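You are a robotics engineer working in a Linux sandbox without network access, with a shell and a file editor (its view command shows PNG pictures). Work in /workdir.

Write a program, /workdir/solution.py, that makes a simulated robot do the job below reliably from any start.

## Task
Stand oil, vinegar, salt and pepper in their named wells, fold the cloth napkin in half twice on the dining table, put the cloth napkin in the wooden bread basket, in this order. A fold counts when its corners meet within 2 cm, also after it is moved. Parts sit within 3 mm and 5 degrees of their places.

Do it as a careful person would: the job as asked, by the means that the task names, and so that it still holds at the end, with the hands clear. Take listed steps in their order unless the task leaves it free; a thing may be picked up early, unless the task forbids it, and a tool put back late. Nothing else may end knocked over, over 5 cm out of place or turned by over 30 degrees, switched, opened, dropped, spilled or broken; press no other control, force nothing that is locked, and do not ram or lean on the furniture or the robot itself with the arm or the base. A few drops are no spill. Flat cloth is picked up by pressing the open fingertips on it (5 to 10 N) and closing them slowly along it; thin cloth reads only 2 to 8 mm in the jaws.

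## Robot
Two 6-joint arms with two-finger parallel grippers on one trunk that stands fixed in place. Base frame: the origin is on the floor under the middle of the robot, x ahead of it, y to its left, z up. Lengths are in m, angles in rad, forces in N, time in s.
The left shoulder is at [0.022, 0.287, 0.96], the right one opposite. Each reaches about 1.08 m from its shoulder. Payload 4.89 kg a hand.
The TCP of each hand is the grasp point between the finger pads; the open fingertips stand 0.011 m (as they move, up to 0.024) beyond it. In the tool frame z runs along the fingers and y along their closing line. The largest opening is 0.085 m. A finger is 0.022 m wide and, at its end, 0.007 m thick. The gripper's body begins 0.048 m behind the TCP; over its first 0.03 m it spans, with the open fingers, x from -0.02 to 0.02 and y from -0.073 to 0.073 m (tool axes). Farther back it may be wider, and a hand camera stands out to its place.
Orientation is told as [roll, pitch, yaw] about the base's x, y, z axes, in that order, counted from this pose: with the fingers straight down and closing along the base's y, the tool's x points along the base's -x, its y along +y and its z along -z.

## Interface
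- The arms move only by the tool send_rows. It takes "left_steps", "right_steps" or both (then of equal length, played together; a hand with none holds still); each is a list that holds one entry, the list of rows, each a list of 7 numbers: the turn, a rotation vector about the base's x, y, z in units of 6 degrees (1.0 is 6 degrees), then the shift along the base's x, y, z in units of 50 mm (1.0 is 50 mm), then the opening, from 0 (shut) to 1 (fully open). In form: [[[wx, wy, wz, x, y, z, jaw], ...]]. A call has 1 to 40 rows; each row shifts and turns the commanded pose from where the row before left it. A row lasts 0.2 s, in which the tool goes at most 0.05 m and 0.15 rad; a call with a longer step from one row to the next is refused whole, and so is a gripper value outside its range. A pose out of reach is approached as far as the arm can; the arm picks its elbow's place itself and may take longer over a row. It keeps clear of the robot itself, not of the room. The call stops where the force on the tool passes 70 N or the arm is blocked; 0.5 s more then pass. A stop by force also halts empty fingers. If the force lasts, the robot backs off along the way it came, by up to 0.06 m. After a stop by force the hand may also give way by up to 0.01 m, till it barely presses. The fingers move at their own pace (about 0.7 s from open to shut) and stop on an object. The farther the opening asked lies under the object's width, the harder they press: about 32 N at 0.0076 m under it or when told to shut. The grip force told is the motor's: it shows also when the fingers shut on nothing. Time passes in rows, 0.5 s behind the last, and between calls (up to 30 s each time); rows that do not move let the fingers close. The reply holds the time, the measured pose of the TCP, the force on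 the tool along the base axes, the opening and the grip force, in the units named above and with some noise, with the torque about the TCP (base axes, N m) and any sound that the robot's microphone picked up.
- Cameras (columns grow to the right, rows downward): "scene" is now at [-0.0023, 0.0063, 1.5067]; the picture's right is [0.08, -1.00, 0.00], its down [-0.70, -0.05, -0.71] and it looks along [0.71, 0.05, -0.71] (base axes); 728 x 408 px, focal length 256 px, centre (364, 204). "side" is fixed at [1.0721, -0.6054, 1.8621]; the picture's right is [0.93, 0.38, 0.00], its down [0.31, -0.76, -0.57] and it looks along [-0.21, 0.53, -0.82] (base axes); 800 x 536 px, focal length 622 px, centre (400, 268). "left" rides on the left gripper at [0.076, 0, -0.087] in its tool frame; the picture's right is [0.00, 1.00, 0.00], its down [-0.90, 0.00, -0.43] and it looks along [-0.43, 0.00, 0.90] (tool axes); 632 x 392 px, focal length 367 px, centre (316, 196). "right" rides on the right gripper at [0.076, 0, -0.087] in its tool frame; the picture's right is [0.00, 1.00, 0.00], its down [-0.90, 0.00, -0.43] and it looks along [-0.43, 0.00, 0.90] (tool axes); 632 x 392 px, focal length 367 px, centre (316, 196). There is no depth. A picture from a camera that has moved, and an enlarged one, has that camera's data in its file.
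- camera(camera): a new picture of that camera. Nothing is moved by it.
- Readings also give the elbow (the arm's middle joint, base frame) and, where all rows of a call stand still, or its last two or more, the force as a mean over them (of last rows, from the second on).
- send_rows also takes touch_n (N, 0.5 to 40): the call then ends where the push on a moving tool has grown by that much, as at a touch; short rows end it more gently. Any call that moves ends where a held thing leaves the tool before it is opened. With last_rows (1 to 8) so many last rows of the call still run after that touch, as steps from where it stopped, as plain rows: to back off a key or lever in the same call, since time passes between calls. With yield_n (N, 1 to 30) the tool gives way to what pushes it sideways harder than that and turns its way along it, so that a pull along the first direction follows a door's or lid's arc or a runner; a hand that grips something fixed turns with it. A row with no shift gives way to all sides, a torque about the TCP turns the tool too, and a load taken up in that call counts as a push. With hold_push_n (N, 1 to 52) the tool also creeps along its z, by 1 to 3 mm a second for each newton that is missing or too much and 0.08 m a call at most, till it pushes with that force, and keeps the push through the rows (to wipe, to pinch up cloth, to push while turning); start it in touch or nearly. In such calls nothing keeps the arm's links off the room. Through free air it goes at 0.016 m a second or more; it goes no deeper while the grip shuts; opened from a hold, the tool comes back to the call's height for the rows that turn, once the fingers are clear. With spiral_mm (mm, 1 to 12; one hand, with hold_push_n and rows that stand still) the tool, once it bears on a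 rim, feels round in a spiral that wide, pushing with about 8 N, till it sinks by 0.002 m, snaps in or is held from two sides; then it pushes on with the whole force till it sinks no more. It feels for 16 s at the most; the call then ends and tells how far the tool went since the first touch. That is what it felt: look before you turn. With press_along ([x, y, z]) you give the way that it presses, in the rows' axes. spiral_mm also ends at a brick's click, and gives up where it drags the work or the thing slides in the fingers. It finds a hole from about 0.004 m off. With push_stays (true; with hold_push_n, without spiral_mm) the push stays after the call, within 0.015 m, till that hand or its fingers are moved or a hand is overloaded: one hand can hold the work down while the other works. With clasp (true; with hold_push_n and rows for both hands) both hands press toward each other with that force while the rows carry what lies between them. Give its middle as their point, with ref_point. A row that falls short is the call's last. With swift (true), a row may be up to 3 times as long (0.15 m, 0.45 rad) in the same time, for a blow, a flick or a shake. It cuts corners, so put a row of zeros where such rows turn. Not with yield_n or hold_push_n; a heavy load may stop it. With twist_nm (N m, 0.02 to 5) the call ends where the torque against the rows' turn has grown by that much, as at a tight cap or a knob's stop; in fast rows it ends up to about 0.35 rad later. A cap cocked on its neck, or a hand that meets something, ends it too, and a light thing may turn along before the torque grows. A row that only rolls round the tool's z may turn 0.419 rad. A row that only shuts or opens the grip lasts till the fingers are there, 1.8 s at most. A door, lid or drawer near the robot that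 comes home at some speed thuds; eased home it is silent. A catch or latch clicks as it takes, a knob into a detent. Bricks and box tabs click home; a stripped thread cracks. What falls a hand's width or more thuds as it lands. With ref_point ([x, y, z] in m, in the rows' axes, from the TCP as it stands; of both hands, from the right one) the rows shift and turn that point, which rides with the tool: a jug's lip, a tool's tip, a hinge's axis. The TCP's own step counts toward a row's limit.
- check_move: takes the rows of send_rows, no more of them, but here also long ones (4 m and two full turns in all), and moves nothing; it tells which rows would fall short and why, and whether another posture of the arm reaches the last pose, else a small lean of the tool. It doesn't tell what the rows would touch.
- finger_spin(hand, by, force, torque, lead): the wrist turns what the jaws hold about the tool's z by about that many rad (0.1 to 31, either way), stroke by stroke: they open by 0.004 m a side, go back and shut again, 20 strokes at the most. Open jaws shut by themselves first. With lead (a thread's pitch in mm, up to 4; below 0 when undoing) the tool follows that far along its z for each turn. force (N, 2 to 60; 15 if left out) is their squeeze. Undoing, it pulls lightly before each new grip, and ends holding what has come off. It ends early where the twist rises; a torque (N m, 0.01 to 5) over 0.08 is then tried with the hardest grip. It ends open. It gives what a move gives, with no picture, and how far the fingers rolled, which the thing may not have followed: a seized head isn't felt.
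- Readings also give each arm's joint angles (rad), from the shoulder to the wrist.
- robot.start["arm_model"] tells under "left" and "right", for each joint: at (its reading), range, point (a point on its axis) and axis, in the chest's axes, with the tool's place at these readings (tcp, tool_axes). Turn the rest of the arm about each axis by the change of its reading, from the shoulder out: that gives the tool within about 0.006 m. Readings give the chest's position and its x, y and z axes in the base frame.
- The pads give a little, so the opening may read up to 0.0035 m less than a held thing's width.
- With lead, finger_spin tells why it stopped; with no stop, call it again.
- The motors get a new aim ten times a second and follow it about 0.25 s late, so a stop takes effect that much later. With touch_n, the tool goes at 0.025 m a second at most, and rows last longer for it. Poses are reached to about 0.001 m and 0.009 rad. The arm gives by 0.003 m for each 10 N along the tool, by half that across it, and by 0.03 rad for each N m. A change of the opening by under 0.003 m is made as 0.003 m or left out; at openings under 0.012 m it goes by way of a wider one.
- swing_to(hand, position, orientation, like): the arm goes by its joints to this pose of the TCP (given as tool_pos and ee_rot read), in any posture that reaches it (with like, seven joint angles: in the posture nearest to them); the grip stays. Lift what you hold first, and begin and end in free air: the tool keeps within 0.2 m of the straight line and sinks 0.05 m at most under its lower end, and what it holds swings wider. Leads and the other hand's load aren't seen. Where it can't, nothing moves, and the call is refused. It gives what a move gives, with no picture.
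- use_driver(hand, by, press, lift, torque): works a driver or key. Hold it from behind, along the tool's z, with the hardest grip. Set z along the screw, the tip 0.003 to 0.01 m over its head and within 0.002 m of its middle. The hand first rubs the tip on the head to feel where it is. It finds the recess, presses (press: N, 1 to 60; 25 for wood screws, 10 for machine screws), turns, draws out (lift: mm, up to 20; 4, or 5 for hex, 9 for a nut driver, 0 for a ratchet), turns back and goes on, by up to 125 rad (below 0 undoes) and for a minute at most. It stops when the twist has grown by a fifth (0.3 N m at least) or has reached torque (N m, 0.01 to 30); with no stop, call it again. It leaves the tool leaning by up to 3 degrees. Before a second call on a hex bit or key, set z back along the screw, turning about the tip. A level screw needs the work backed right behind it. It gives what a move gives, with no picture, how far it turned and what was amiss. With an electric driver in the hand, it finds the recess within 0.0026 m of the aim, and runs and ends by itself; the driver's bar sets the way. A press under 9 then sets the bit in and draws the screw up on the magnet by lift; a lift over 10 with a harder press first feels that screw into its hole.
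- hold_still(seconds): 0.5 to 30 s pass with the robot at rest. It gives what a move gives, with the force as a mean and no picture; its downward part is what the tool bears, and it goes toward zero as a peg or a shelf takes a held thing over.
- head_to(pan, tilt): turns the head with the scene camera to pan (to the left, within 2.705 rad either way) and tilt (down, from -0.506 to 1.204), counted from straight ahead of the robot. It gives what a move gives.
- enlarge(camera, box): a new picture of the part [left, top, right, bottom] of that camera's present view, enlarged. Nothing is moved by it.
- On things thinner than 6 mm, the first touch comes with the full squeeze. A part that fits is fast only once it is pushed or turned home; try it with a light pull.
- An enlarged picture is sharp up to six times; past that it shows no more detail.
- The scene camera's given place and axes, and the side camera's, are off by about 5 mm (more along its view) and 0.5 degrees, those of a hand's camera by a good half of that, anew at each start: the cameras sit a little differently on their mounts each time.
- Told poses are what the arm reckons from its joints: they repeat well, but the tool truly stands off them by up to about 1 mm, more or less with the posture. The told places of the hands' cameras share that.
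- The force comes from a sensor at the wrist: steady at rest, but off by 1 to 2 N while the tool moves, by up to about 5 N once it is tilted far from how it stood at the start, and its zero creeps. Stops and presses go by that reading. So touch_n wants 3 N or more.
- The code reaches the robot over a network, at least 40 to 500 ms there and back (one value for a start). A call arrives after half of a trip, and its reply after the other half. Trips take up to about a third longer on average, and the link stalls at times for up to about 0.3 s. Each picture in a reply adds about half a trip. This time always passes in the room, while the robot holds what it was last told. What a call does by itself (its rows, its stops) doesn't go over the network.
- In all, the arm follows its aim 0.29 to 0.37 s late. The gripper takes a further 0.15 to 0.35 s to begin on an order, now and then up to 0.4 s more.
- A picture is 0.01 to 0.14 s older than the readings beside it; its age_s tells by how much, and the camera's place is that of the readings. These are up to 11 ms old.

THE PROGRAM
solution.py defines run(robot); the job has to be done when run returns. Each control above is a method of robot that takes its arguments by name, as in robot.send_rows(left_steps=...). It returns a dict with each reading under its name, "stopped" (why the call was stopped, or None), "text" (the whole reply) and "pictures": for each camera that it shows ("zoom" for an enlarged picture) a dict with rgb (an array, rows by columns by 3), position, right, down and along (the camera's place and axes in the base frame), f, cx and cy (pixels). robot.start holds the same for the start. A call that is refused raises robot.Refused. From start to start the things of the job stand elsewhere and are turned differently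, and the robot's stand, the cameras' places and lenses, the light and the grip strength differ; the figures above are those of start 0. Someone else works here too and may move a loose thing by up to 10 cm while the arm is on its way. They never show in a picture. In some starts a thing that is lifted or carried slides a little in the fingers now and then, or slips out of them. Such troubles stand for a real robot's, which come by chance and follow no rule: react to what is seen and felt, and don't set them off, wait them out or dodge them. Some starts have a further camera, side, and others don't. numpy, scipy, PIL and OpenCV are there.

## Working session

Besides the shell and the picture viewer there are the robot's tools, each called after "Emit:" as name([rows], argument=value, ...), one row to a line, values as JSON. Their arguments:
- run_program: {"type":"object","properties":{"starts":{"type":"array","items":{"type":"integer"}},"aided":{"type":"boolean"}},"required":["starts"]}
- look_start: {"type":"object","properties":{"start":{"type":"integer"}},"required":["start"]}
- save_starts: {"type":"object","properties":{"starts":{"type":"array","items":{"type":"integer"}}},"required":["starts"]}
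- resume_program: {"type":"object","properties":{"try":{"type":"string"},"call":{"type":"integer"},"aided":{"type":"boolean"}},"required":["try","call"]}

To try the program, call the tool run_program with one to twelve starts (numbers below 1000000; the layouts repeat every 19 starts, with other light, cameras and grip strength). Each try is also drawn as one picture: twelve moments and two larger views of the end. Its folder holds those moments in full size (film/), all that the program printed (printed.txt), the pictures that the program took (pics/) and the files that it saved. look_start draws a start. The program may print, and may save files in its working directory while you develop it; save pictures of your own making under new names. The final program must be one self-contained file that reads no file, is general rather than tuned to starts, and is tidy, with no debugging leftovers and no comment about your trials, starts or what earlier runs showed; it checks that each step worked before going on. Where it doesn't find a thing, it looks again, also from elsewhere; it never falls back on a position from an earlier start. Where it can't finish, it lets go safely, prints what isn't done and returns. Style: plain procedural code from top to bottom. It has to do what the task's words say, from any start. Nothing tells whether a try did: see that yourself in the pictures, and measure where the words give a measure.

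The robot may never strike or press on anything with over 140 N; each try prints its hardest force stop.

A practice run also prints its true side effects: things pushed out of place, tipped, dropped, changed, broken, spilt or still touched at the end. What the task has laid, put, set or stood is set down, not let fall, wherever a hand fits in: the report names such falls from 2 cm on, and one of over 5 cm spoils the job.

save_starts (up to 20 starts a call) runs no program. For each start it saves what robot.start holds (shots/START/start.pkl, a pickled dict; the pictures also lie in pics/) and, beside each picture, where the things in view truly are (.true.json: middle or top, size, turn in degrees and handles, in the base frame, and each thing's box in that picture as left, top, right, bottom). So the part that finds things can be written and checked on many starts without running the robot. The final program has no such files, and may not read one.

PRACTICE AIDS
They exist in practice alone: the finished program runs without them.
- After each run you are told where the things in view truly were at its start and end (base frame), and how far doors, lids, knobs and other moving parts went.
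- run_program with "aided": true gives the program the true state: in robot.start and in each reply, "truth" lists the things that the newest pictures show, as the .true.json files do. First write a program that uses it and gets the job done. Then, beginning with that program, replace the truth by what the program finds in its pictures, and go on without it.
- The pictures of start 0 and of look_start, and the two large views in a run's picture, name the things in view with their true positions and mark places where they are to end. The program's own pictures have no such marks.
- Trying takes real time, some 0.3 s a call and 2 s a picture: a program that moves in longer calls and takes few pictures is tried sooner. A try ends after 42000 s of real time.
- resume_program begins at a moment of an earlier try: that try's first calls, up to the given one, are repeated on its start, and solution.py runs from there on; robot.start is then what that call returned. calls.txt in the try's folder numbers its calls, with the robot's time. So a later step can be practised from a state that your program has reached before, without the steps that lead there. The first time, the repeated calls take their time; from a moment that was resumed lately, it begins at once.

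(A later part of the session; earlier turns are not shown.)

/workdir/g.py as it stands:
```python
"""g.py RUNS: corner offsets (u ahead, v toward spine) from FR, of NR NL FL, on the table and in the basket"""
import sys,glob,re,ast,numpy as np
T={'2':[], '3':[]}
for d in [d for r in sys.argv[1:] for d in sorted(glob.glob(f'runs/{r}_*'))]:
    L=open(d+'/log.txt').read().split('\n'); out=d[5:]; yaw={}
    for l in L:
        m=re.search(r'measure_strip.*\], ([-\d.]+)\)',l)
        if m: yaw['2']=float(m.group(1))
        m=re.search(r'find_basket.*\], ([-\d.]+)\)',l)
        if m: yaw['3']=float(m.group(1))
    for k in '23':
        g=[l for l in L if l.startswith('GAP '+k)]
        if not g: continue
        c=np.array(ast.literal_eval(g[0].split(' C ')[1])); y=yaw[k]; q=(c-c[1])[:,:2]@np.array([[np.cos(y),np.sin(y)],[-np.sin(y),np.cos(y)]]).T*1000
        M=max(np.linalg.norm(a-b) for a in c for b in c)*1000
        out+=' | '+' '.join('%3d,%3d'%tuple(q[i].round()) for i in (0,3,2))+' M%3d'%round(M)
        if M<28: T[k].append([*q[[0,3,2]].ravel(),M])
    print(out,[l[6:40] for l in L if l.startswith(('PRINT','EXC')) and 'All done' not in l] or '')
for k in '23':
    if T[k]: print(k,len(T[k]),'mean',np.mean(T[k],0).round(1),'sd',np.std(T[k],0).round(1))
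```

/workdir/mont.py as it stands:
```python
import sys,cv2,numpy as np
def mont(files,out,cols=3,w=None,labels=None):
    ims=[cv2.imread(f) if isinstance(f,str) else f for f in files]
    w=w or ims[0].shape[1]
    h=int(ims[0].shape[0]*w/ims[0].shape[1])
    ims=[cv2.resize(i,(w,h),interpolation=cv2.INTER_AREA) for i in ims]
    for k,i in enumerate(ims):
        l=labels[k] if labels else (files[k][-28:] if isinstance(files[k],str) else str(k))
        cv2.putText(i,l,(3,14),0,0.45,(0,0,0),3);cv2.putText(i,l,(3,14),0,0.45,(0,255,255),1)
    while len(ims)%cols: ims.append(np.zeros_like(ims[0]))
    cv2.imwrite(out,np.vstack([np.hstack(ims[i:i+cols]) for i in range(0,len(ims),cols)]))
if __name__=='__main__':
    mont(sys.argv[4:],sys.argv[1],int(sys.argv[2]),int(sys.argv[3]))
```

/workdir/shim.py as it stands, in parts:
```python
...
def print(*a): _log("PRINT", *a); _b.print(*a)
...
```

```bash
cd /workdir; ls; cat u.py; diff my/main_040.py main.py
```

```text
__pycache__
an.py
aug.py
chk.py
dev.py
e.py
exp.py
exp0.py
exp019.py
expc.py
expe.py
expf2.py
expg.py
expl.py
expq.py
expr.py
exps.py
expu.py
g.py
gaps.py
ld.py
main.py
mk.sh
mont.py
my
ph.py
pics
q.py
qt.py
r.py
res.sh
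rs.py
runs
shim.py
shots
show.sh
solution.py
sq.py
sqf.py
sqv.py
start0
t_177.py
t_b.py
t_ba.py
t_c.py
t_col.py
t_geo.py
t_l.py
t_l2.py
t_l3.py
t_l4.py
t_l5.py
t_l6.py
t_lab.py
t_main.py
t_nap.py
t_plan.py
t_survey.py
t_v.py
t_w.py
t_wells.py
tops.py
u.py
v1.py
v2.py
v3.py
v4.py
v5.py
v6.py
v7.py
v8.py
vis.py
import sys,glob,re,cv2,numpy as np
rows=[]
for d in sorted(glob.glob(f'runs/{sys.argv[1]}_*')):
    fs=glob.glob(d+'/peek_[0-9]*_*.png'); fs.sort(key=lambda f:int(re.search(r'peek_(\d+)',f).group(1)))
    if len(sys.argv)>2: fs=sorted(fs[:-1],key=lambda f:(float(re.search(r'([+-][\d.]+)\.png',f).group(1)) if sys.argv[2]=='n' else f.split('_')[-1]))+fs[-1:]
    fs+=glob.glob(d+'/peek_h.png'); row=[]
    for f in fs:
        im=cv2.resize(cv2.imread(f)[90:],(264,126),interpolation=cv2.INTER_AREA); cv2.putText(im,d.split('start')[1]+' '+f.split('peek_')[1][:-4],(2,12),0,.42,(0,255,255),1); row.append(im)
    rows.append(row)
n=max(map(len,rows)); cv2.imwrite('my/a.png',np.vstack([np.hstack(r+[0*r[0]]*(n-len(r))) for r in rows]))
499a500,507
> def pleated(view, outline):
>     """Whether sharp creases cross the top of the twice-folded napkin."""
>     box = rectangle(outline)
>     light = np.log(colours(view, grid(box.mean(0), 0.056, 0.001, bearing(box[1] - box[0]))).mean(-1) + 10)
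>     detail = cv2.GaussianBlur(light, (0, 0), 1) - cv2.GaussianBlur(light, (0, 0), 2.5)
>     return np.percentile(abs(detail), 98) > 0.068
> 
> 
883a892,899
> def regrip(hand):
>     """Ease the fingers once, which frees a kink caught at a fingertip before it can grow into a pleat."""
>     for opening in (0.009, 0.0):
>         set_opening(hand, opening)
>     tighten(hand)
>     return holds_cloth(hand)
> 
> 
921a938,939
>     if holds_cloth(*ends) and any(tcp(hand)[2] > pose(hand, 0)[0][2] + 0.02 for hand in ends):
>         return drop_pinch(*ends)
932c950,951
<     slide({hand: (at_height(tcp(hand), state["table"] + FINGERTIP + 0.015), turn(hand), None) for hand in hands}, 0.02)
---
>     low = state["table"] + FINGERTIP + 0.015
>     slide({hand: (at_height(tcp(hand), low), turn(hand), None) for hand in hands}, 0.005, touch_n=8)
1068c1087
<         if pinch(spots, SECOND_PINCH) and hoist(spots, hang + 0.035, 0.02):
---
>         if pinch(spots, SECOND_PINCH) and regrip("left") and hoist(spots, hang + 0.035, 0.02):
1080c1099
<     outline, _ = find_cloth(middle + UP * 0.002, width / 2)
---
>     outline, view = find_cloth(middle + UP * 0.002, width / 2)
1082,1083c1101,1102
<     if abs(size - width / 2).max() > 0.025:
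<         raise Stuck("the napkin does not lie folded to a quarter")
---
>     if abs(size - width / 2).max() > 0.025 or pleated(view, outline):
>         raise Stuck("the napkin does not lie smoothly folded to a quarter")
```

```bash
cd /workdir; python3 g.py 050; python3 u.py 050; python3 -c "
import cv2
a=cv2.imread('my/a.png'); print(a.shape)
h=a.shape[0]//12
import numpy as np
rows=[a[i*h:(i+1)*h] for i in range(12)]
b=np.vstack([np.hstack(rows[i:i+2]) for i in range(0,12,2)])
cv2.imwrite('my/b.png',b); print(b.shape)"
```

```text
050_start817 |   2, -6   0,  4   4,  4 M 10 |   3, -9  -3, -1   0,-11 M 12 ['Not done: oil, vinegar, salt, pepp']
050_start818 |   3, -4  -3,  5   2,  6 M 11 |   3, -7  -2,  5   0,  2 M 12 ['Not done: oil, vinegar, salt, pepp']
050_start819 |   3, -5   0,  4   3,  2 M 10 |   1,-12  -4,-13  -3,-18 M 19 ['Not done: oil, vinegar, salt, pepp']
050_start820 |   2, -5  -6,  3  -3,  1 M 11 |   2, -6  -1, 10   1,  3 M 16 ['Not done: oil, vinegar, salt, pepp']
050_start821 |   3, -5   2,  5   5,  5 M 10 |   4, -6  -1, -2   2, -5 M  8 ['Not done: oil, vinegar, salt, pepp']
050_start822 |   2, -6  -1,  3   1,  2 M 10 |   4, -7   0,  1   0,-13 M 14 ['Not done: oil, vinegar, salt, pepp']
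050_start824 |   3, -5   0,  4   4,  3 M 10 |   3, -5   3,  3   8,  1 M  9 ['Not done: oil, vinegar, salt, pepp']
050_start825 | -13,-16  -3,  9   5, 10 M 31 | -11,-20  -8, -2  -7,-12 M 23 ['Not done: oil, vinegar, salt, pepp']
050_start826 |   2, -5  -6,  5  -3,  3 M 13 |   3, -5  -3,  7  -1,  4 M 13 ['Not done: oil, vinegar, salt, pepp']
050_start827 |   3, -6   1,  5   5,  5 M 12 |   4, -6   1,  5   1,  1 M 11 ['Not done: oil, vinegar, salt, pepp']
050_start828 | -14,-16  -2,  7   5,  7 M 31 | -13,-26  -6, -8  -1,-12 M 29 ['Not done: oil, vinegar, salt, pepp']
050_start829 |   7, -7  12,  4  17,  6 M 18 |   9, -4  10,  2  15,  1 M 16 ['Not done: oil, vinegar, salt, pepp']
2 10 mean [ 3.3 -5.7 -0.   4.1  3.5  3.5 11.6] sd [1.4 0.7 4.6 0.8 5.2 1.6 2.4]
3 11 mean [ 2.4 -7.8 -0.8  1.2  1.6 -4.3 13.9] sd [4.6 4.3 4.3 5.8 5.5 7.5 4.1]
(1512, 528, 3)
(756, 1056, 3)
```

View /workdir/my/b.png

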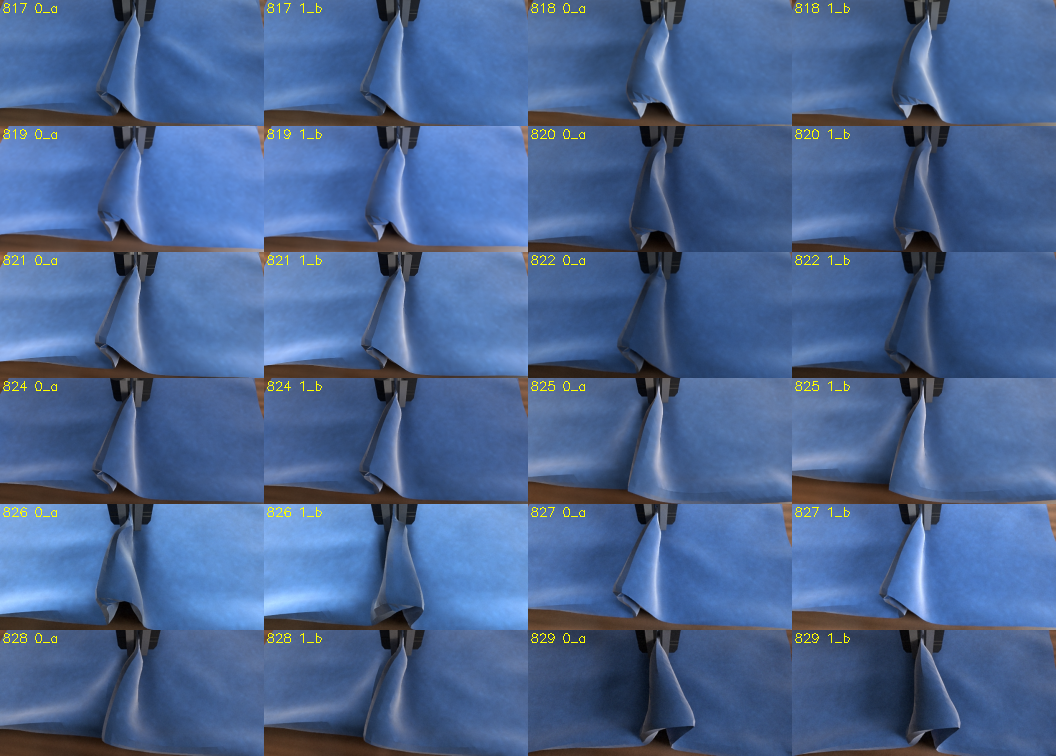

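```bash
cd /workdir; python3 mont.py my/a.png 2 632 runs/050_start825/peek_0_a.png runs/050_start828/peek_0_a.png runs/050_start827/peek_0_a.png runs/050_start829/peek_0_a.png; sed -n 835,1125p main.py
```

```text
    lower_bottle(start[2] - 0.012, facing(across, lean))
    set_opening("right", LYING_OPENING)
    lean = 0.6 if cap_ahead < 0 else 0.6 - np.pi / 2      # less of a lean where it brings the camera down
    slide({"right": (lying + UP * 0.001, facing(across, lean), None)}, 0.01, 0.08)
    set_opening("right", 0.0)
    upright = facing(across, lean + cap_ahead * np.pi / 2)
    standing = workplace + UP * (BOTTLE_HEIGHT[name] - 0.04)
    if carry_bottle([workplace + UP * 0.085], facing(across, lean)):
        slide({"right": (tcp("right"), upright, None)}, spin_step=0.08)
        if carry_bottle([standing + UP * 0.015], upright):
            lower_bottle(standing[2] - 0.012, upright)


def stand_bottles(workplace):
    """Put each bottle in its well; one that has fallen is first stood up at the workplace. Returns their tops."""
    wells, tops = find_stand(), {}
    board = wells["oil"][2] - STAND_HEIGHT
    for name in BOTTLE_HEIGHT:
        for _ in range(8):
            well = find_well(name, wells[name])
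            shifted = np.linalg.norm(well - wells[name]) > 0.004
            wells[name] = well
            sought = [other for other in BOTTLE_HEIGHT if shifted or other not in state["done"]]
            last, missing = tops.get(name), find_bottles(sought, tops, board)
            others = np.array([top for other, top in tops.items() if other != name])
            aim = None if name in missing else aim_at_bottle(name, tops[name], well, others)
            fallen = None if aim else find_lying(name, last, board)
            if fallen:
                right_bottle(name, *fallen, others, workplace)
                let_go_of_bottle()
                park("right")
                tops[name] = workplace + UP * BOTTLE_HEIGHT[name]
            elif aim and stand_bottle(name, well, *aim):
                tops[name] = well + UP * (BOTTLE_HEIGHT[name] - WELL_DEPTH)
                if not not_in_their_wells({name: tops[name]}):
                    state["done"].append(name)
                    break
        else:
            raise Stuck(f"the {name} did not go into its well")
    park("right")
    return tops


# ---------------------------------------------------------------- handling cloth

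def holds_cloth(*hands):
    return all(0.0008 < reading(hand, "grip_width") < 0.012 for hand in hands)


def tighten(hand):
    """The fingers stop early on a soft wad of cloth: ease them and shut them again until they squeeze it."""
    for _ in range(3):
        if reading(hand, "grip_width") > 0.0034:
            eased = max(reading(hand, "grip_width") + 0.0022, 0.006)
            follow({hand: [(tcp(hand), turn(hand), opening) for opening in (eased, 0.0)]})


def regrip(hand):
    """Ease the fingers once, which frees a kink caught at a fingertip before it can grow into a pleat."""
    for opening in (0.009, 0.0):
        set_opening(hand, opening)
    tighten(hand)
    return holds_cloth(hand)


def pinch(spots, opening, drift=np.zeros(3), closing=(0.75, 0.5, 0.25, 0)):
    """Press each hand's open fingertips on its (spot, turn) and shut them along the cloth; True if all hold it.

    The hands shift by `drift` while the fingers shut."""
    for height, step in ((0.05, 0.04), (0.0035, 0.02)):
        slide({hand: (at_height(spot, state["table"] + FINGERTIP + height), rotation, opening)
               for hand, (spot, rotation) in spots.items()}, step)
    parts = (1, 1, 1, 1, 1, *closing)
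    follow({hand: [(tcp(hand) + drift * (1 - part), turn(hand), opening * part) for part in parts] for hand in spots},
           hold_push_n=7)
    for hand in spots:
        tighten(hand)
    return holds_cloth(*spots)


def hoist(spots, height, step):
    """Lift the pinched cloth until the fingertips are this far over the table; True if it is still held."""
    slide({hand: (at_height(tcp(hand), state["table"] + FINGERTIP + height), rotation, 0.0)
           for hand, (_, rotation) in spots.items()}, step)
    return holds_cloth(*spots)


def lay_down(ends, direction, profile, sweep):
    """Lay hanging cloth down along the direction, up to each hand's (end, turn), and let go of it.

    The profile's rows are the fingertips' distance before the end, their height over it and the hand's tilt.
    Opening, the fingers sweep on past the end, which flattens the crease."""
    profile = np.array(profile)[::-1]

    def pose(hand, before):
        end, rotation = ends[hand]
        height, tilt = (np.interp(before, profile[:, 0], profile[:, column]) for column in (1, 2))
        rotation = tilted(rotation, direction, tilt)
        return end - direction * before + UP * height + rotation.apply(UP) * FINGERTIP, rotation, 0.0

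    befores = [profile[-1, 0], *np.arange(0, profile[-1, 0], 0.012)[::-1]]
    if not slide({hand: pose(hand, befores[0]) for hand in ends}, 0.02, 0.08):
        follow({hand: [pose(hand, before) for before in befores] for hand in ends})
    if holds_cloth(*ends) and any(tcp(hand)[2] > pose(hand, 0)[0][2] + 0.02 for hand in ends):
        return drop_pinch(*ends)
    slope = np.sin(profile[0, 2])
    rows = [(0.003 * k, 0.004 * k * slope, 0.0085 * k) for k in (1, 2, 3)]
    rows += [(0.009 + sweep * k / 3, 0.012 * slope + 0.002 * k, 0.0255) for k in (1, 2, 3)]
    follow({hand: [(tcp(hand) + direction * on + UP * up, turn(hand), width) for on, up, width in rows]
            for hand in ends})
    rise(*ends)


def drop_pinch(*hands):
    """Give up a pinch: lower whatever is held onto the table, open and go up."""
    low = state["table"] + FINGERTIP + 0.015
    slide({hand: (at_height(tcp(hand), low), turn(hand), None) for hand in hands}, 0.005, touch_n=8)
    follow({hand: [(tcp(hand), turn(hand), 0.03)] for hand in hands})
    rise(*hands)


def extent(outline, ahead):
    """The middle of an outline and its size along `ahead` and across, from the middle parts of its four sides."""
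    axes = np.array([ahead, np.cross(UP, ahead)])
    local = outline @ axes.T
    local -= (centre := (local.min(0) + local.max(0)) / 2)
    sides = np.array([[np.median(local[(abs(local[:, 1 - axis]) < 0.04) & (sign * local[:, axis] > 0), axis])
                       for sign in (-1, 1)] for axis in (0, 1)])
    return at_height((centre + sides.mean(1)) @ axes, outline[0, 2]), sides[:, 1] - sides[:, 0]


# ---------------------------------------------------------------- folding the napkin

def basket_axes(yaw):
    return heading([yaw, yaw + np.pi / 2])


def touching_point(corners, basket):
    """Where the basket stands on the napkin's edge or right against it, or None."""
    middle, yaw = basket
    square = ring(180) / abs(ring(180)).max(1, keepdims=True) * BASKET_HALF
    rim = middle + square[:, :2] @ basket_axes(yaw)
    napkin = corners[:, :2].astype(np.float32)
    depth = np.array([cv2.pointPolygonTest(napkin, (float(x), float(y)), True) for x, y, _ in rim])
    return rim[depth.argmax()] if depth.max() > -0.005 else None


def push_basket_off(corners, basket, touch, most):
    """Hold the napkin down with the right hand, and push the basket off its edge from inside with the left."""
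    middle, yaw = basket
    away = unit(corners[2] + corners[3] - corners[0] - corners[1])
    touch = touch + unit(middle - touch) * 0.012
    line = np.concatenate([start + np.arange(0, 0.3, 0.002)[:, None] * away for start in (middle, touch)])
    inside = abs((line - middle) @ basket_axes(yaw).T).max(1) < BASKET_HALF - BASKET_WALL - 0.022
    finger, hold = line[inside][-1], touch - away * 0.26
    holding, pushing = facing(bearing(-away)), facing(yaw)
    for height, step in ((0.14, 0.04), (0.03, 0.025)):
        travel({"right": (within_reach("right", at_height(hold, state["table"] + height), holding), holding, 0.0),
                "left": (at_height(finger, state["table"] + height + 0.008), pushing, 0.0)}, step)
    follow({"right": [(tcp("right"), turn("right"), 0.0)] * 6}, hold_push_n=16, push_stays=True)
    start, unloaded = tcp("left"), np.array(reading("left", "force"))
    for stroke in np.arange(0.008, most + 0.013, 0.008):
        slide({"left": (start + away * stroke, pushing, None)}, 0.004)
        pull = np.linalg.norm(level(reading("left", "force") - unloaded))
        if pull > 25 or (stroke > 0.028 and pull < 2):
            break
    slide({"left": (tcp("left") - away * 0.008, pushing, None)})
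    rise(*HANDS)
    park("right")


def clear_napkin(middle):
    """Find the flat napkin and make sure that the basket is off it. Returns its corners and the basket."""
    basket = find_basket()
    home = basket[0]
    for tries_left in (2, 1, 0):
        corners = tips(find_cloth(middle, 0.3)[0])
        touch, leeway = touching_point(corners, basket), 0.045 - np.linalg.norm(basket[0] - home)
        if touch is None or leeway < 0.015 or not tries_left:
            return corners, basket
        push_basket_off(corners, basket, touch, leeway)
        basket = find_basket(basket[0])


def side_grips(corners):
    """For each hand, the spot on the first fold's line near its side of the napkin, and its turn there."""
    ahead = unit(corners[1] + corners[2] - corners[0] - corners[3])
    inset = np.cross(UP, ahead) * 0.03
    return ahead, {"right": (corners[:2].mean(0) + inset, facing(bearing(-inset))),
                   "left": (corners[2:].mean(0) - inset, facing(bearing(inset)))}


def corners_from_above(corners):
    """Bring both hands over the napkin's sides and measure the corners from there; None if one is not in place."""
    ahead, spots = side_grips(corners)
    travel({hand: (within_reach(hand, spot + UP * 0.21 - ahead * 0.02, rotation), rotation, FIRST_PINCH)
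            for hand, (spot, rotation) in spots.items()})
    views = [look("right")] * 2 + [look("left")] * 2
    seen = [cloth_corner(view, corner, corner - corners.mean(0)) for view, corner in zip(views, corners)]
    return None if any(corner is None for corner in seen) else np.array(seen)


def first_fold(corners):
    """Pinch the napkin's middle line at both sides, lift until the halves hang together, and lay them down.

    Returns the middle of the folded strip and the napkin's width."""
    for _ in range(3):
        measured = corners_from_above(corners)
        if measured is not None:
            ahead, spots = side_grips(measured)
            width = np.linalg.norm(measured[1] + measured[2] - measured[0] - measured[3]) / 2
            hang = (width - FIRST_PINCH) / 2
            if pinch(spots, FIRST_PINCH):
                state["table"] = np.mean([tcp(hand)[2] for hand in HANDS]) - FINGERTIP
                if hoist(spots, hang + 0.02, 0.02):
                    ends = {hand: (at_height(spot - ahead * 0.12, state["table"]), rotation)
                            for hand, (spot, rotation) in spots.items()}
                    lay_down(ends, -ahead, [(0.18, hang + 0.022, 0.3), (0, 0.01, 0.55)], 0.025)
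                    park("right")
                    return measured.mean(0) - ahead * 0.055, width
            drop_pinch(*HANDS)
        park("right")
        corners = tips(find_cloth(corners.mean(0), 0.3)[0])
    raise Stuck("the napkin could not be picked up for the first fold")


def measure_strip(middle, width):
    """The middle of the once-folded napkin, on the line that brings its open corners together, and its yaw."""
    outline, view = find_cloth(at_height(middle, state["table"] + 0.002), width / 2)
    box = rectangle(outline)
    ahead, left = basket_axes(bearing(box[1] + box[2] - box[0] - box[3]))
    ends = [cloth_corner(view, box[1], ahead - left), cloth_corner(view, box[2], ahead + left)]
    ends = box[1:3] if any(end is None for end in ends) else np.array(ends)
    left = unit(ends[1] - ends[0])
    middle, size = extent(outline, np.cross(left, UP))
    if abs(size - [width / 2, width]).max() > 0.025:
        raise Stuck("the first fold did not come out even")
    return middle + left * ((ends.mean(0) - middle) @ left), bearing(left) - np.pi / 2


def second_fold(middle, width):
    """Pinch the strip's middle with the left hand, lift until the halves hang together, and lay them down.

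    The last stretch drags them along the table, which pulls the layers straight.
    Returns the middle of the folded square and the direction of its closed side."""
    hang = (width - SECOND_PINCH) / 2 + 0.005
    for _ in range(3):
        middle, yaw = measure_strip(middle, width)
        if "first fold" not in state["done"]:
            state["done"].append("first fold")
        left, rotation = heading(yaw + np.pi / 2), facing(yaw + SECOND_SKEW)
        spots = {"left": (middle + left * SECOND_SHIFT, rotation)}
        if pinch(spots, SECOND_PINCH) and regrip("left") and hoist(spots, hang + 0.035, 0.02):
            profile = [(0.24, hang + 0.03, 0.15), (0.185, hang - 0.015, 0.25), (0.06, 0.016, 0.5), (0, 0.012, 0.5)]
            lay_down({"left": (at_height(middle + left * 0.08, state["table"]), rotation)}, left, profile, 0.035)
            return middle + left * 0.03, left
        drop_pinch("left")
    raise Stuck("the napkin could not be picked up for the second fold")


# ---------------------------------------------------------------- putting the napkin in the basket

def measure_square(middle, spine, width):
    """The twice-folded napkin's outline, its middle, and how far it is from there to its closed side."""
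    outline, view = find_cloth(middle + UP * 0.002, width / 2)
    middle, size = extent(outline, spine)
    if abs(size - width / 2).max() > 0.025 or pleated(view, outline):
        raise Stuck("the napkin does not lie smoothly folded to a quarter")
    return outline, middle - UP * 0.002, size[0] / 2


def stow_napkin(middle, spine, width, basket):
    """Pinch the folded napkin by its closed side, so that the layers hang together, and lay it in the basket.

    The inner finger stays where it is set down, and so keeps the layers from sliding over each other.
    The hand is tilted until the outer finger runs on the table, so that no layer slips under it."""
    middle, hang = at_height(middle, state["table"]), width / 2 - CARRY_PINCH + 0.003
    closing = (0.85, 0.7, 0.55, 0.4, 0.25, 0.1, 0, 0, 0)
    for _ in range(3):
        floor, yaw = basket = find_basket(basket[0])
        _, middle, half = measure_square(middle, spine, width)
        if "second fold" not in state["done"]:
            state["done"].append("second fold")
        spot, upright = middle + spine * (half - CARRY_PINCH / 2 + 0.007), facing(bearing(spine) - np.pi / 2)
        if not (pinch({"left": (spot, tilted(upright, spine, 0.12))}, CARRY_PINCH, -spine * CARRY_PINCH / 2, closing)
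                and hoist({"left": (spot, upright)}, hang + 0.06, 0.025)):
            drop_pinch("left")
            continue
        spine = heading(yaw + np.pi / 2)
        end = at_height(floor + spine * (hang - width / 4), state["table"] + BASKET_FLOOR)
        profile = [(hang + 0.049, hang + 0.054, 0), (hang + 0.027, hang + 0.004, 0), (hang / 2, hang / 2, 0.125)]
```

View /workdir/my/a.png

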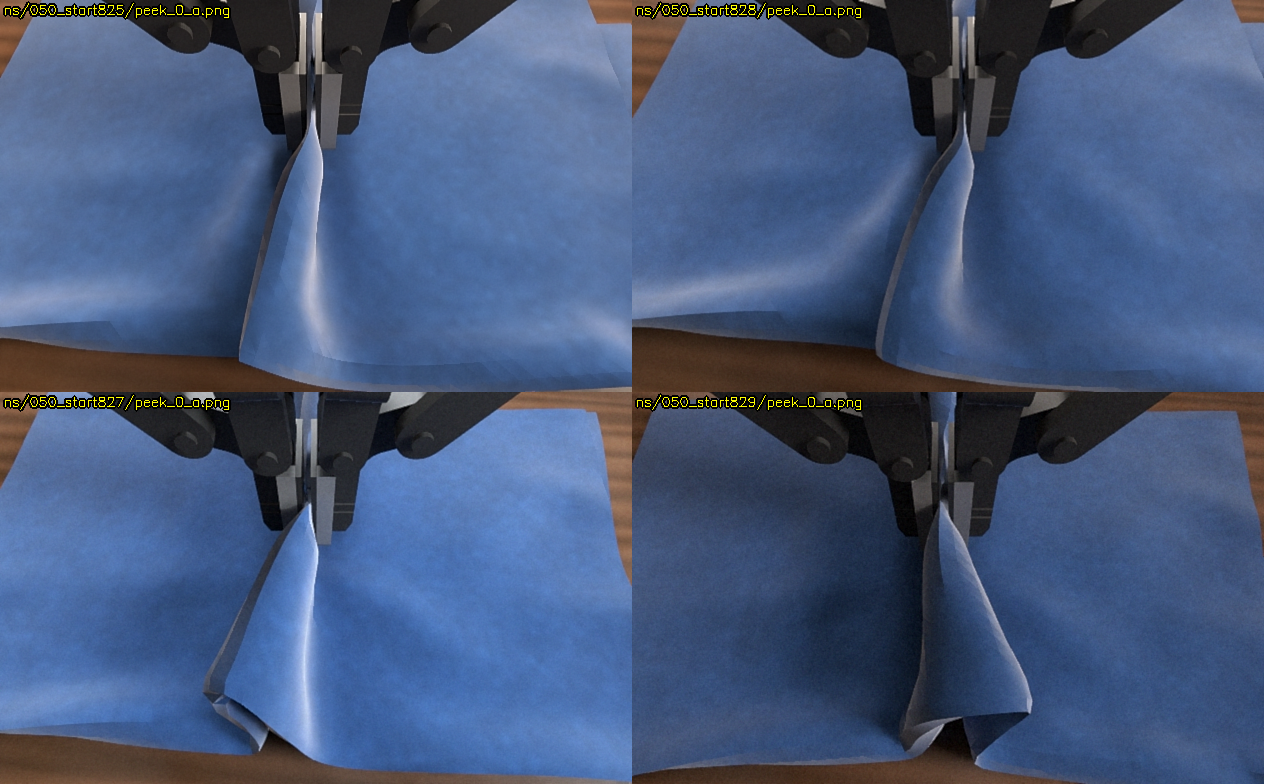

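```bash
cd /workdir; cat expe.py; cat g.py; ls runs/050_start825 runs/050_start825/pics; cut -c1-200 runs/050_start825/printed.txt | head -20; grep -n -i "camera\|enlarge" runs/050_start825/calls.txt | cut -c1-120
```

```text
def _setup(n):
    global stand_bottles
    stand_bottles = lambda workplace: {}
_rg = regrip
def _lshot(tag):
    im = np.array(state["robot"].camera(camera="left")["pictures"]["left"]["rgb"], np.uint8)[::-1, ::-1, ::-1]; cv2.imwrite(f"peek_{tag}.png", im)
def regrip(hand):
    _lshot("0_a"); r = _rg(hand); _lshot("1_b"); return r
"""g.py RUNS: corner offsets (u ahead, v toward spine) from FR, of NR NL FL, on the table and in the basket"""
import sys,glob,re,ast,numpy as np
T={'2':[], '3':[]}
for d in [d for r in sys.argv[1:] for d in sorted(glob.glob(f'runs/{r}_*'))]:
    L=open(d+'/log.txt').read().split('\n'); out=d[5:]; yaw={}
    for l in L:
        m=re.search(r'measure_strip.*\], ([-\d.]+)\)',l)
        if m: yaw['2']=float(m.group(1))
        m=re.search(r'find_basket.*\], ([-\d.]+)\)',l)
        if m: yaw['3']=float(m.group(1))
    for k in '23':
        g=[l for l in L if l.startswith('GAP '+k)]
        if not g: continue
        c=np.array(ast.literal_eval(g[0].split(' C ')[1])); y=yaw[k]; q=(c-c[1])[:,:2]@np.array([[np.cos(y),np.sin(y)],[-np.sin(y),np.cos(y)]]).T*1000
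        M=max(np.linalg.norm(a-b) for a in c for b in c)*1000
        out+=' | '+' '.join('%3d,%3d'%tuple(q[i].round()) for i in (0,3,2))+' M%3d'%round(M)
        if M<28: T[k].append([*q[[0,3,2]].ravel(),M])
    print(out,[l[6:40] for l in L if l.startswith(('PRINT','EXC')) and 'All done' not in l] or '')
for k in '23':
    if T[k]: print(k,len(T[k]),'mean',np.mean(T[k],0).round(1),'sd',np.std(T[k],0).round(1))
runs/050_start825:
calls.txt
film
film.png
log.txt
peek_0_a.png
peek_1_b.png
pics
printed.txt
solution.py

runs/050_start825/pics:
000_left.json
000_left.png
000_right.json
000_right.png
000_scene.json
000_scene.png
000_side.json
000_side.png
003_left.json
003_left.png
006_left.json
006_left.png
008_left.json
008_left.png
011_left.json
011_left.png
013_left.json
013_left.png
016_left.json
016_left.png
020_left.json
020_left.png
022_left.json
022_left.png
025_left.json
025_left.png
027_right.json
027_right.png
028_left.json
028_left.png
047_left.json
047_left.png
054_left.json
054_left.png
059_left.json
059_left.png
068_left.json
068_left.png
070_left.json
070_left.png
083_left.json
083_left.png
085_left.json
085_left.png
Not done: oil, vinegar, salt, pepper
3:3 5.0 s camera
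5:5 6.5 s camera
7:7 9.5 s camera
9:9 11.6 s camera
11:11 14.6 s camera
13:13 17.5 s camera
16:16 22.8 s camera
18:18 25.9 s camera
20:20 28.9 s camera
22:22 32.9 s camera
23:23 33.0 s camera
37:37 69.0 s camera
42:42 83.1 s camera
45:45 94.7 s camera
52:52 110.3 s camera
54:54 113.3 s camera
64:64 133.5 s camera
66:66 135.2 s camera
```

```bash
cd /workdir; for s in 825 828 827; do grep -h "GAP\|measure_strip\|first_fold" runs/050_start$s/log.txt | cut -c1-230; echo; done; ls runs/050_start828/pics/*left.png runs/050_start827/pics/*left.png | tr '\n' ' ' | sed 's/runs\/050_start//g; s/\/pics\// /g'; sed -n 36,46p runs/050_start825/calls.txt | cut -c1-100
```

```text
  65.1 #35 w725 first_fold  -> ([0.7629,0.0398,0.7519], 0.3003)
  68.9 #37 w737  measure_strip  -> ([0.7574,0.0414,0.7528], 0.1003)
GAP 1 NR-FR [-16 -16] NL-FL [  2 -14] FL-FR [-30 302] NL-NR [-12 304] top 0.773 max 318 C [[0.828, -0.12, 0.751], [0.844, -0.104, 0.753], [0.814, 0.198, 0.751], [0.816, 0.184, 0.751]]
GAP 2 NR-FR [-11 -17] NL-FL [-8 -1] FL-FR [ 4 10] NL-NR [ 7 26] top 0.775 max 31 C [[0.834, 0.003, 0.751], [0.845, 0.02, 0.754], [0.849, 0.03, 0.751], [0.841, 0.029, 0.752]]
GAP 3 NR-FR [-19 -12] NL-FL [4 9] FL-FR [-12  -7] NL-NR [11 14] top 0.778 max 22 C [[0.812, 0.274, 0.756], [0.831, 0.286, 0.758], [0.819, 0.279, 0.755], [0.823, 0.288, 0.756]]

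  79.8 #33 w899 first_fold  -> ([0.762,0.0388,0.7517], 0.2998)
  83.8 #35 w916  measure_strip  -> ([0.76,0.0421,0.7524], 0.1186)
GAP 1 NR-FR [-14 -15] NL-FL [  3 -14] FL-FR [-37 302] NL-NR [-20 303] top 0.762 max 318 C [[0.836, -0.116, 0.751], [0.85, -0.101, 0.752], [0.813, 0.201, 0.751], [0.816, 0.187, 0.751]]
GAP 2 NR-FR [-12 -18] NL-FL [-7 -1] FL-FR [4 8] NL-NR [ 9 25] top 0.766 max 31 C [[0.829, 0.002, 0.751], [0.841, 0.02, 0.754], [0.845, 0.028, 0.751], [0.838, 0.027, 0.752]]
GAP 3 NR-FR [-11 -27] NL-FL [-5  4] FL-FR [  0 -12] NL-NR [ 6 19] top 0.776 max 29 C [[0.905, 0.275, 0.755], [0.916, 0.302, 0.758], [0.916, 0.29, 0.755], [0.911, 0.294, 0.756]]

  79.6 #32 w785 first_fold  -> ([0.7644,0.0393,0.7509], 0.3008)
  83.6 #34 w798  measure_strip  -> ([0.7584,0.0384,0.7528], 0.1105)
GAP 1 NR-FR [ 3 -3] NL-FL [-1 -4] FL-FR [-32 303] NL-NR [-36 302] top 0.764 max 308 C [[0.847, -0.108, 0.751], [0.844, -0.105, 0.753], [0.812, 0.198, 0.751], [0.811, 0.194, 0.751]]
GAP 2 NR-FR [ 4 -6] NL-FL [-4  0] FL-FR [4 5] NL-NR [-4 11] top 0.766 max 12 C [[0.836, 0.003, 0.751], [0.832, 0.009, 0.755], [0.836, 0.014, 0.751], [0.832, 0.014, 0.752]]
GAP 3 NR-FR [ 5 -5] NL-FL [-1  4] FL-FR [1 1] NL-NR [-5 10] top 0.779 max 11 C [[0.838, 0.31, 0.755], [0.833, 0.315, 0.759], [0.834, 0.316, 0.755], [0.833, 0.32, 0.756]]

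827 000_left.png 827 004_left.png 827 006_left.png 827 009_left.png 827 011_left.png 827 014_left.png 827 016_left.png 827 020_left.png 827 023_left.png 827 025_left.png 827 029_left.png 827 045_left.png 827 052_left.png 827 056_left.png 827 065_left.png 827 067_left.png 827 081_left.png 827 084_left.png 828 000_left.png 828 003_left.png 828 006_left.png 828 009_left.png 828 011_left.png 828 014_left.png 828 016_left.png 828 020_left.png 828 023_left.png 828 025_left.png 828 029_left.png 828 045_left.png 828 052_left.png 828 057_left.png 828 066_left.png 828 069_left.png 828 083_left.png 828 085_left.png 36 68.9 s send_rows
37 69.0 s camera
38 70.8 s send_rows
39 72.1 s send_rows
40 80.7 s send_rows
41 83.0 s send_rows
42 83.1 s camera
43 88.9 s send_rows
44 94.7 s send_rows
45 94.7 s camera
46 97.1 s send_rows
```

```bash
cd /workdir; for s in 825 828 827; do grep -B16 -m1 "first_fold" runs/050_start$s/log.txt | cut -c1-220; echo; done; python3 mont.py my/a.png 2 632 runs/050_start825/pics/047_left.png runs/050_start828/pics/045_left.png runs/050_start827/pics/045_left.png runs/050_start829/pics/04[3-9]_left.png
```

```text
  17.4 #13 w63  calibrate left -> [[0.6875,-0.1218,0.7519],[0.9839,-0.082,0.7519],[0.9508,0.2172,0.7519],[0.6527,0.1784,0.7519]]
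   mount [-0.0014 -0.0039  0.0033 -0.0085 -0.0032  0.0009]
  17.4 #13 w63 find_table  -> [[0.6875,-0.1218,0.7519],[0.9839,-0.082,0.7519],[0.9508,0.2172,0.7519],[0.6527,0.1784,0.7519]]
  22.8 #16 w84   see_basket  -> ([0.7843,0.3889,0.7549], -0.4974)
  25.8 #18 w95   see_basket  -> ([0.7843,0.3889,0.7549], -0.5061)
  25.8 #18 w95  find_basket  -> ([0.7843,0.3889,0.7549], -0.5061)
  28.9 #20 w107  find_cloth  -> (<(1188, 3)>, <view>)
  28.9 #20 w107  touching_point  -> None
  28.9 #20 w107 clear_napkin  -> ([[0.6877,-0.1221,0.7519],[0.9847,-0.0801,0.7519],[0.9487,0.2159,0.7519],[0.6537,0.1779,0.7519]], ([0.7843,0.3889,0.7549], -0.5061))
  32.8 #23 w120  corners_from_above  -> [[0.6849,-0.1243,0.7519],[0.9813,-0.0839,0.7519],[0.9513,0.2177,0.7519],[0.6523,0.1788,0.7519]]
  50.2 #29 w528  pinch  -> True
   widths ('right', 0.002, 31.3, 0.7749) ('left', 0.002, 14.2, 0.7757)
  52.6 #30 w580  hoist  -> True
   widths ('right', 0.002, 31.9, 0.9225) ('left', 0.002, 13.8, 0.9214)
  61.7 #34 w716  lay_down  -> None
  65.1 #35 w725 first_fold  -> ([0.7629,0.0398,0.7519], 0.3003)

  20.7 #13 w76  calibrate left -> [[0.6868,-0.1218,0.7517],[0.9841,-0.0827,0.7517],[0.9505,0.2167,0.7517],[0.6529,0.1784,0.7517]]
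   mount [ 0.003  -0.0015  0.0025  0.0017  0.0065 -0.0022]
  20.7 #13 w76 find_table  -> [[0.6868,-0.1218,0.7517],[0.9841,-0.0827,0.7517],[0.9505,0.2167,0.7517],[0.6529,0.1784,0.7517]]
  26.8 #16 w96   see_basket  -> ([0.8225,0.3665,0.7547], 0.0873)
  30.4 #18 w109   see_basket  -> ([0.8225,0.3665,0.7547], 0.0785)
  30.4 #18 w109  find_basket  -> ([0.8225,0.3665,0.7547], 0.0785)
  34.2 #20 w121  find_cloth  -> (<(1188, 3)>, <view>)
  34.2 #20 w121  touching_point  -> None
  34.2 #20 w121 clear_napkin  -> ([[0.6866,-0.1214,0.7517],[0.9826,-0.0824,0.7517],[0.9486,0.2156,0.7517],[0.6536,0.1776,0.7517]], ([0.8225,0.3665,0.7547], 0.0785))
  38.9 #23 w141  corners_from_above  -> [[0.6836,-0.1254,0.7517],[0.9795,-0.0874,0.7517],[0.951,0.2171,0.7517],[0.6521,0.1789,0.7517]]
  63.2 #27 w685  pinch  -> True
   widths ('right', 0.0019, 11.7, 0.7748) ('left', 0.0019, 6.0, 0.775)
  65.8 #28 w730  hoist  -> True
   widths ('right', 0.0019, 11.0, 0.9218) ('left', 0.0019, 5.9, 0.922)
  76.1 #32 w887  lay_down  -> None
  79.8 #33 w899 first_fold  -> ([0.762,0.0388,0.7517], 0.2998)

  20.6 #13 w79  calibrate left -> [[0.6873,-0.1235,0.7509],[0.9852,-0.0843,0.7509],[0.9516,0.217,0.7509],[0.6523,0.1782,0.7509]]
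   mount [-0.0026 -0.003  -0.0032 -0.0045 -0.0007 -0.0034]
  20.6 #13 w79 find_table  -> [[0.6873,-0.1235,0.7509],[0.9852,-0.0843,0.7509],[0.9516,0.217,0.7509],[0.6523,0.1782,0.7509]]
  27.7 #16 w105   see_basket  -> ([0.7487,0.3799,0.7539], 0.1309)
  32.2 #18 w119   see_basket  -> ([0.7486,0.3809,0.7539], 0.1222)
  32.2 #18 w119  find_basket  -> ([0.7486,0.3809,0.7539], 0.1222)
  36.8 #20 w135  find_cloth  -> (<(1195, 3)>, <view>)
  36.8 #20 w135  touching_point  -> None
  36.8 #20 w135 clear_napkin  -> ([[0.6881,-0.1232,0.7509],[0.9861,-0.0832,0.7509],[0.9501,0.2168,0.7509],[0.6531,0.1768,0.7509]], ([0.7486,0.3809,0.7539], 0.1222))
  42.1 #23 w159  corners_from_above  -> [[0.6878,-0.1247,0.7509],[0.9848,-0.0857,0.7509],[0.9514,0.2177,0.7509],[0.6519,0.1786,0.7509]]
  62.4 #26 w547  pinch  -> True
   widths ('right', 0.0019, 8.9, 0.7754) ('left', 0.0019, 12.1, 0.7753)
  65.9 #27 w626  hoist  -> True
   widths ('right', 0.0019, 8.9, 0.9226) ('left', 0.0019, 11.8, 0.9224)
  75.9 #31 w776  lay_down  -> None
  79.6 #32 w785 first_fold  -> ([0.7644,0.0393,0.7509], 0.3008)
```

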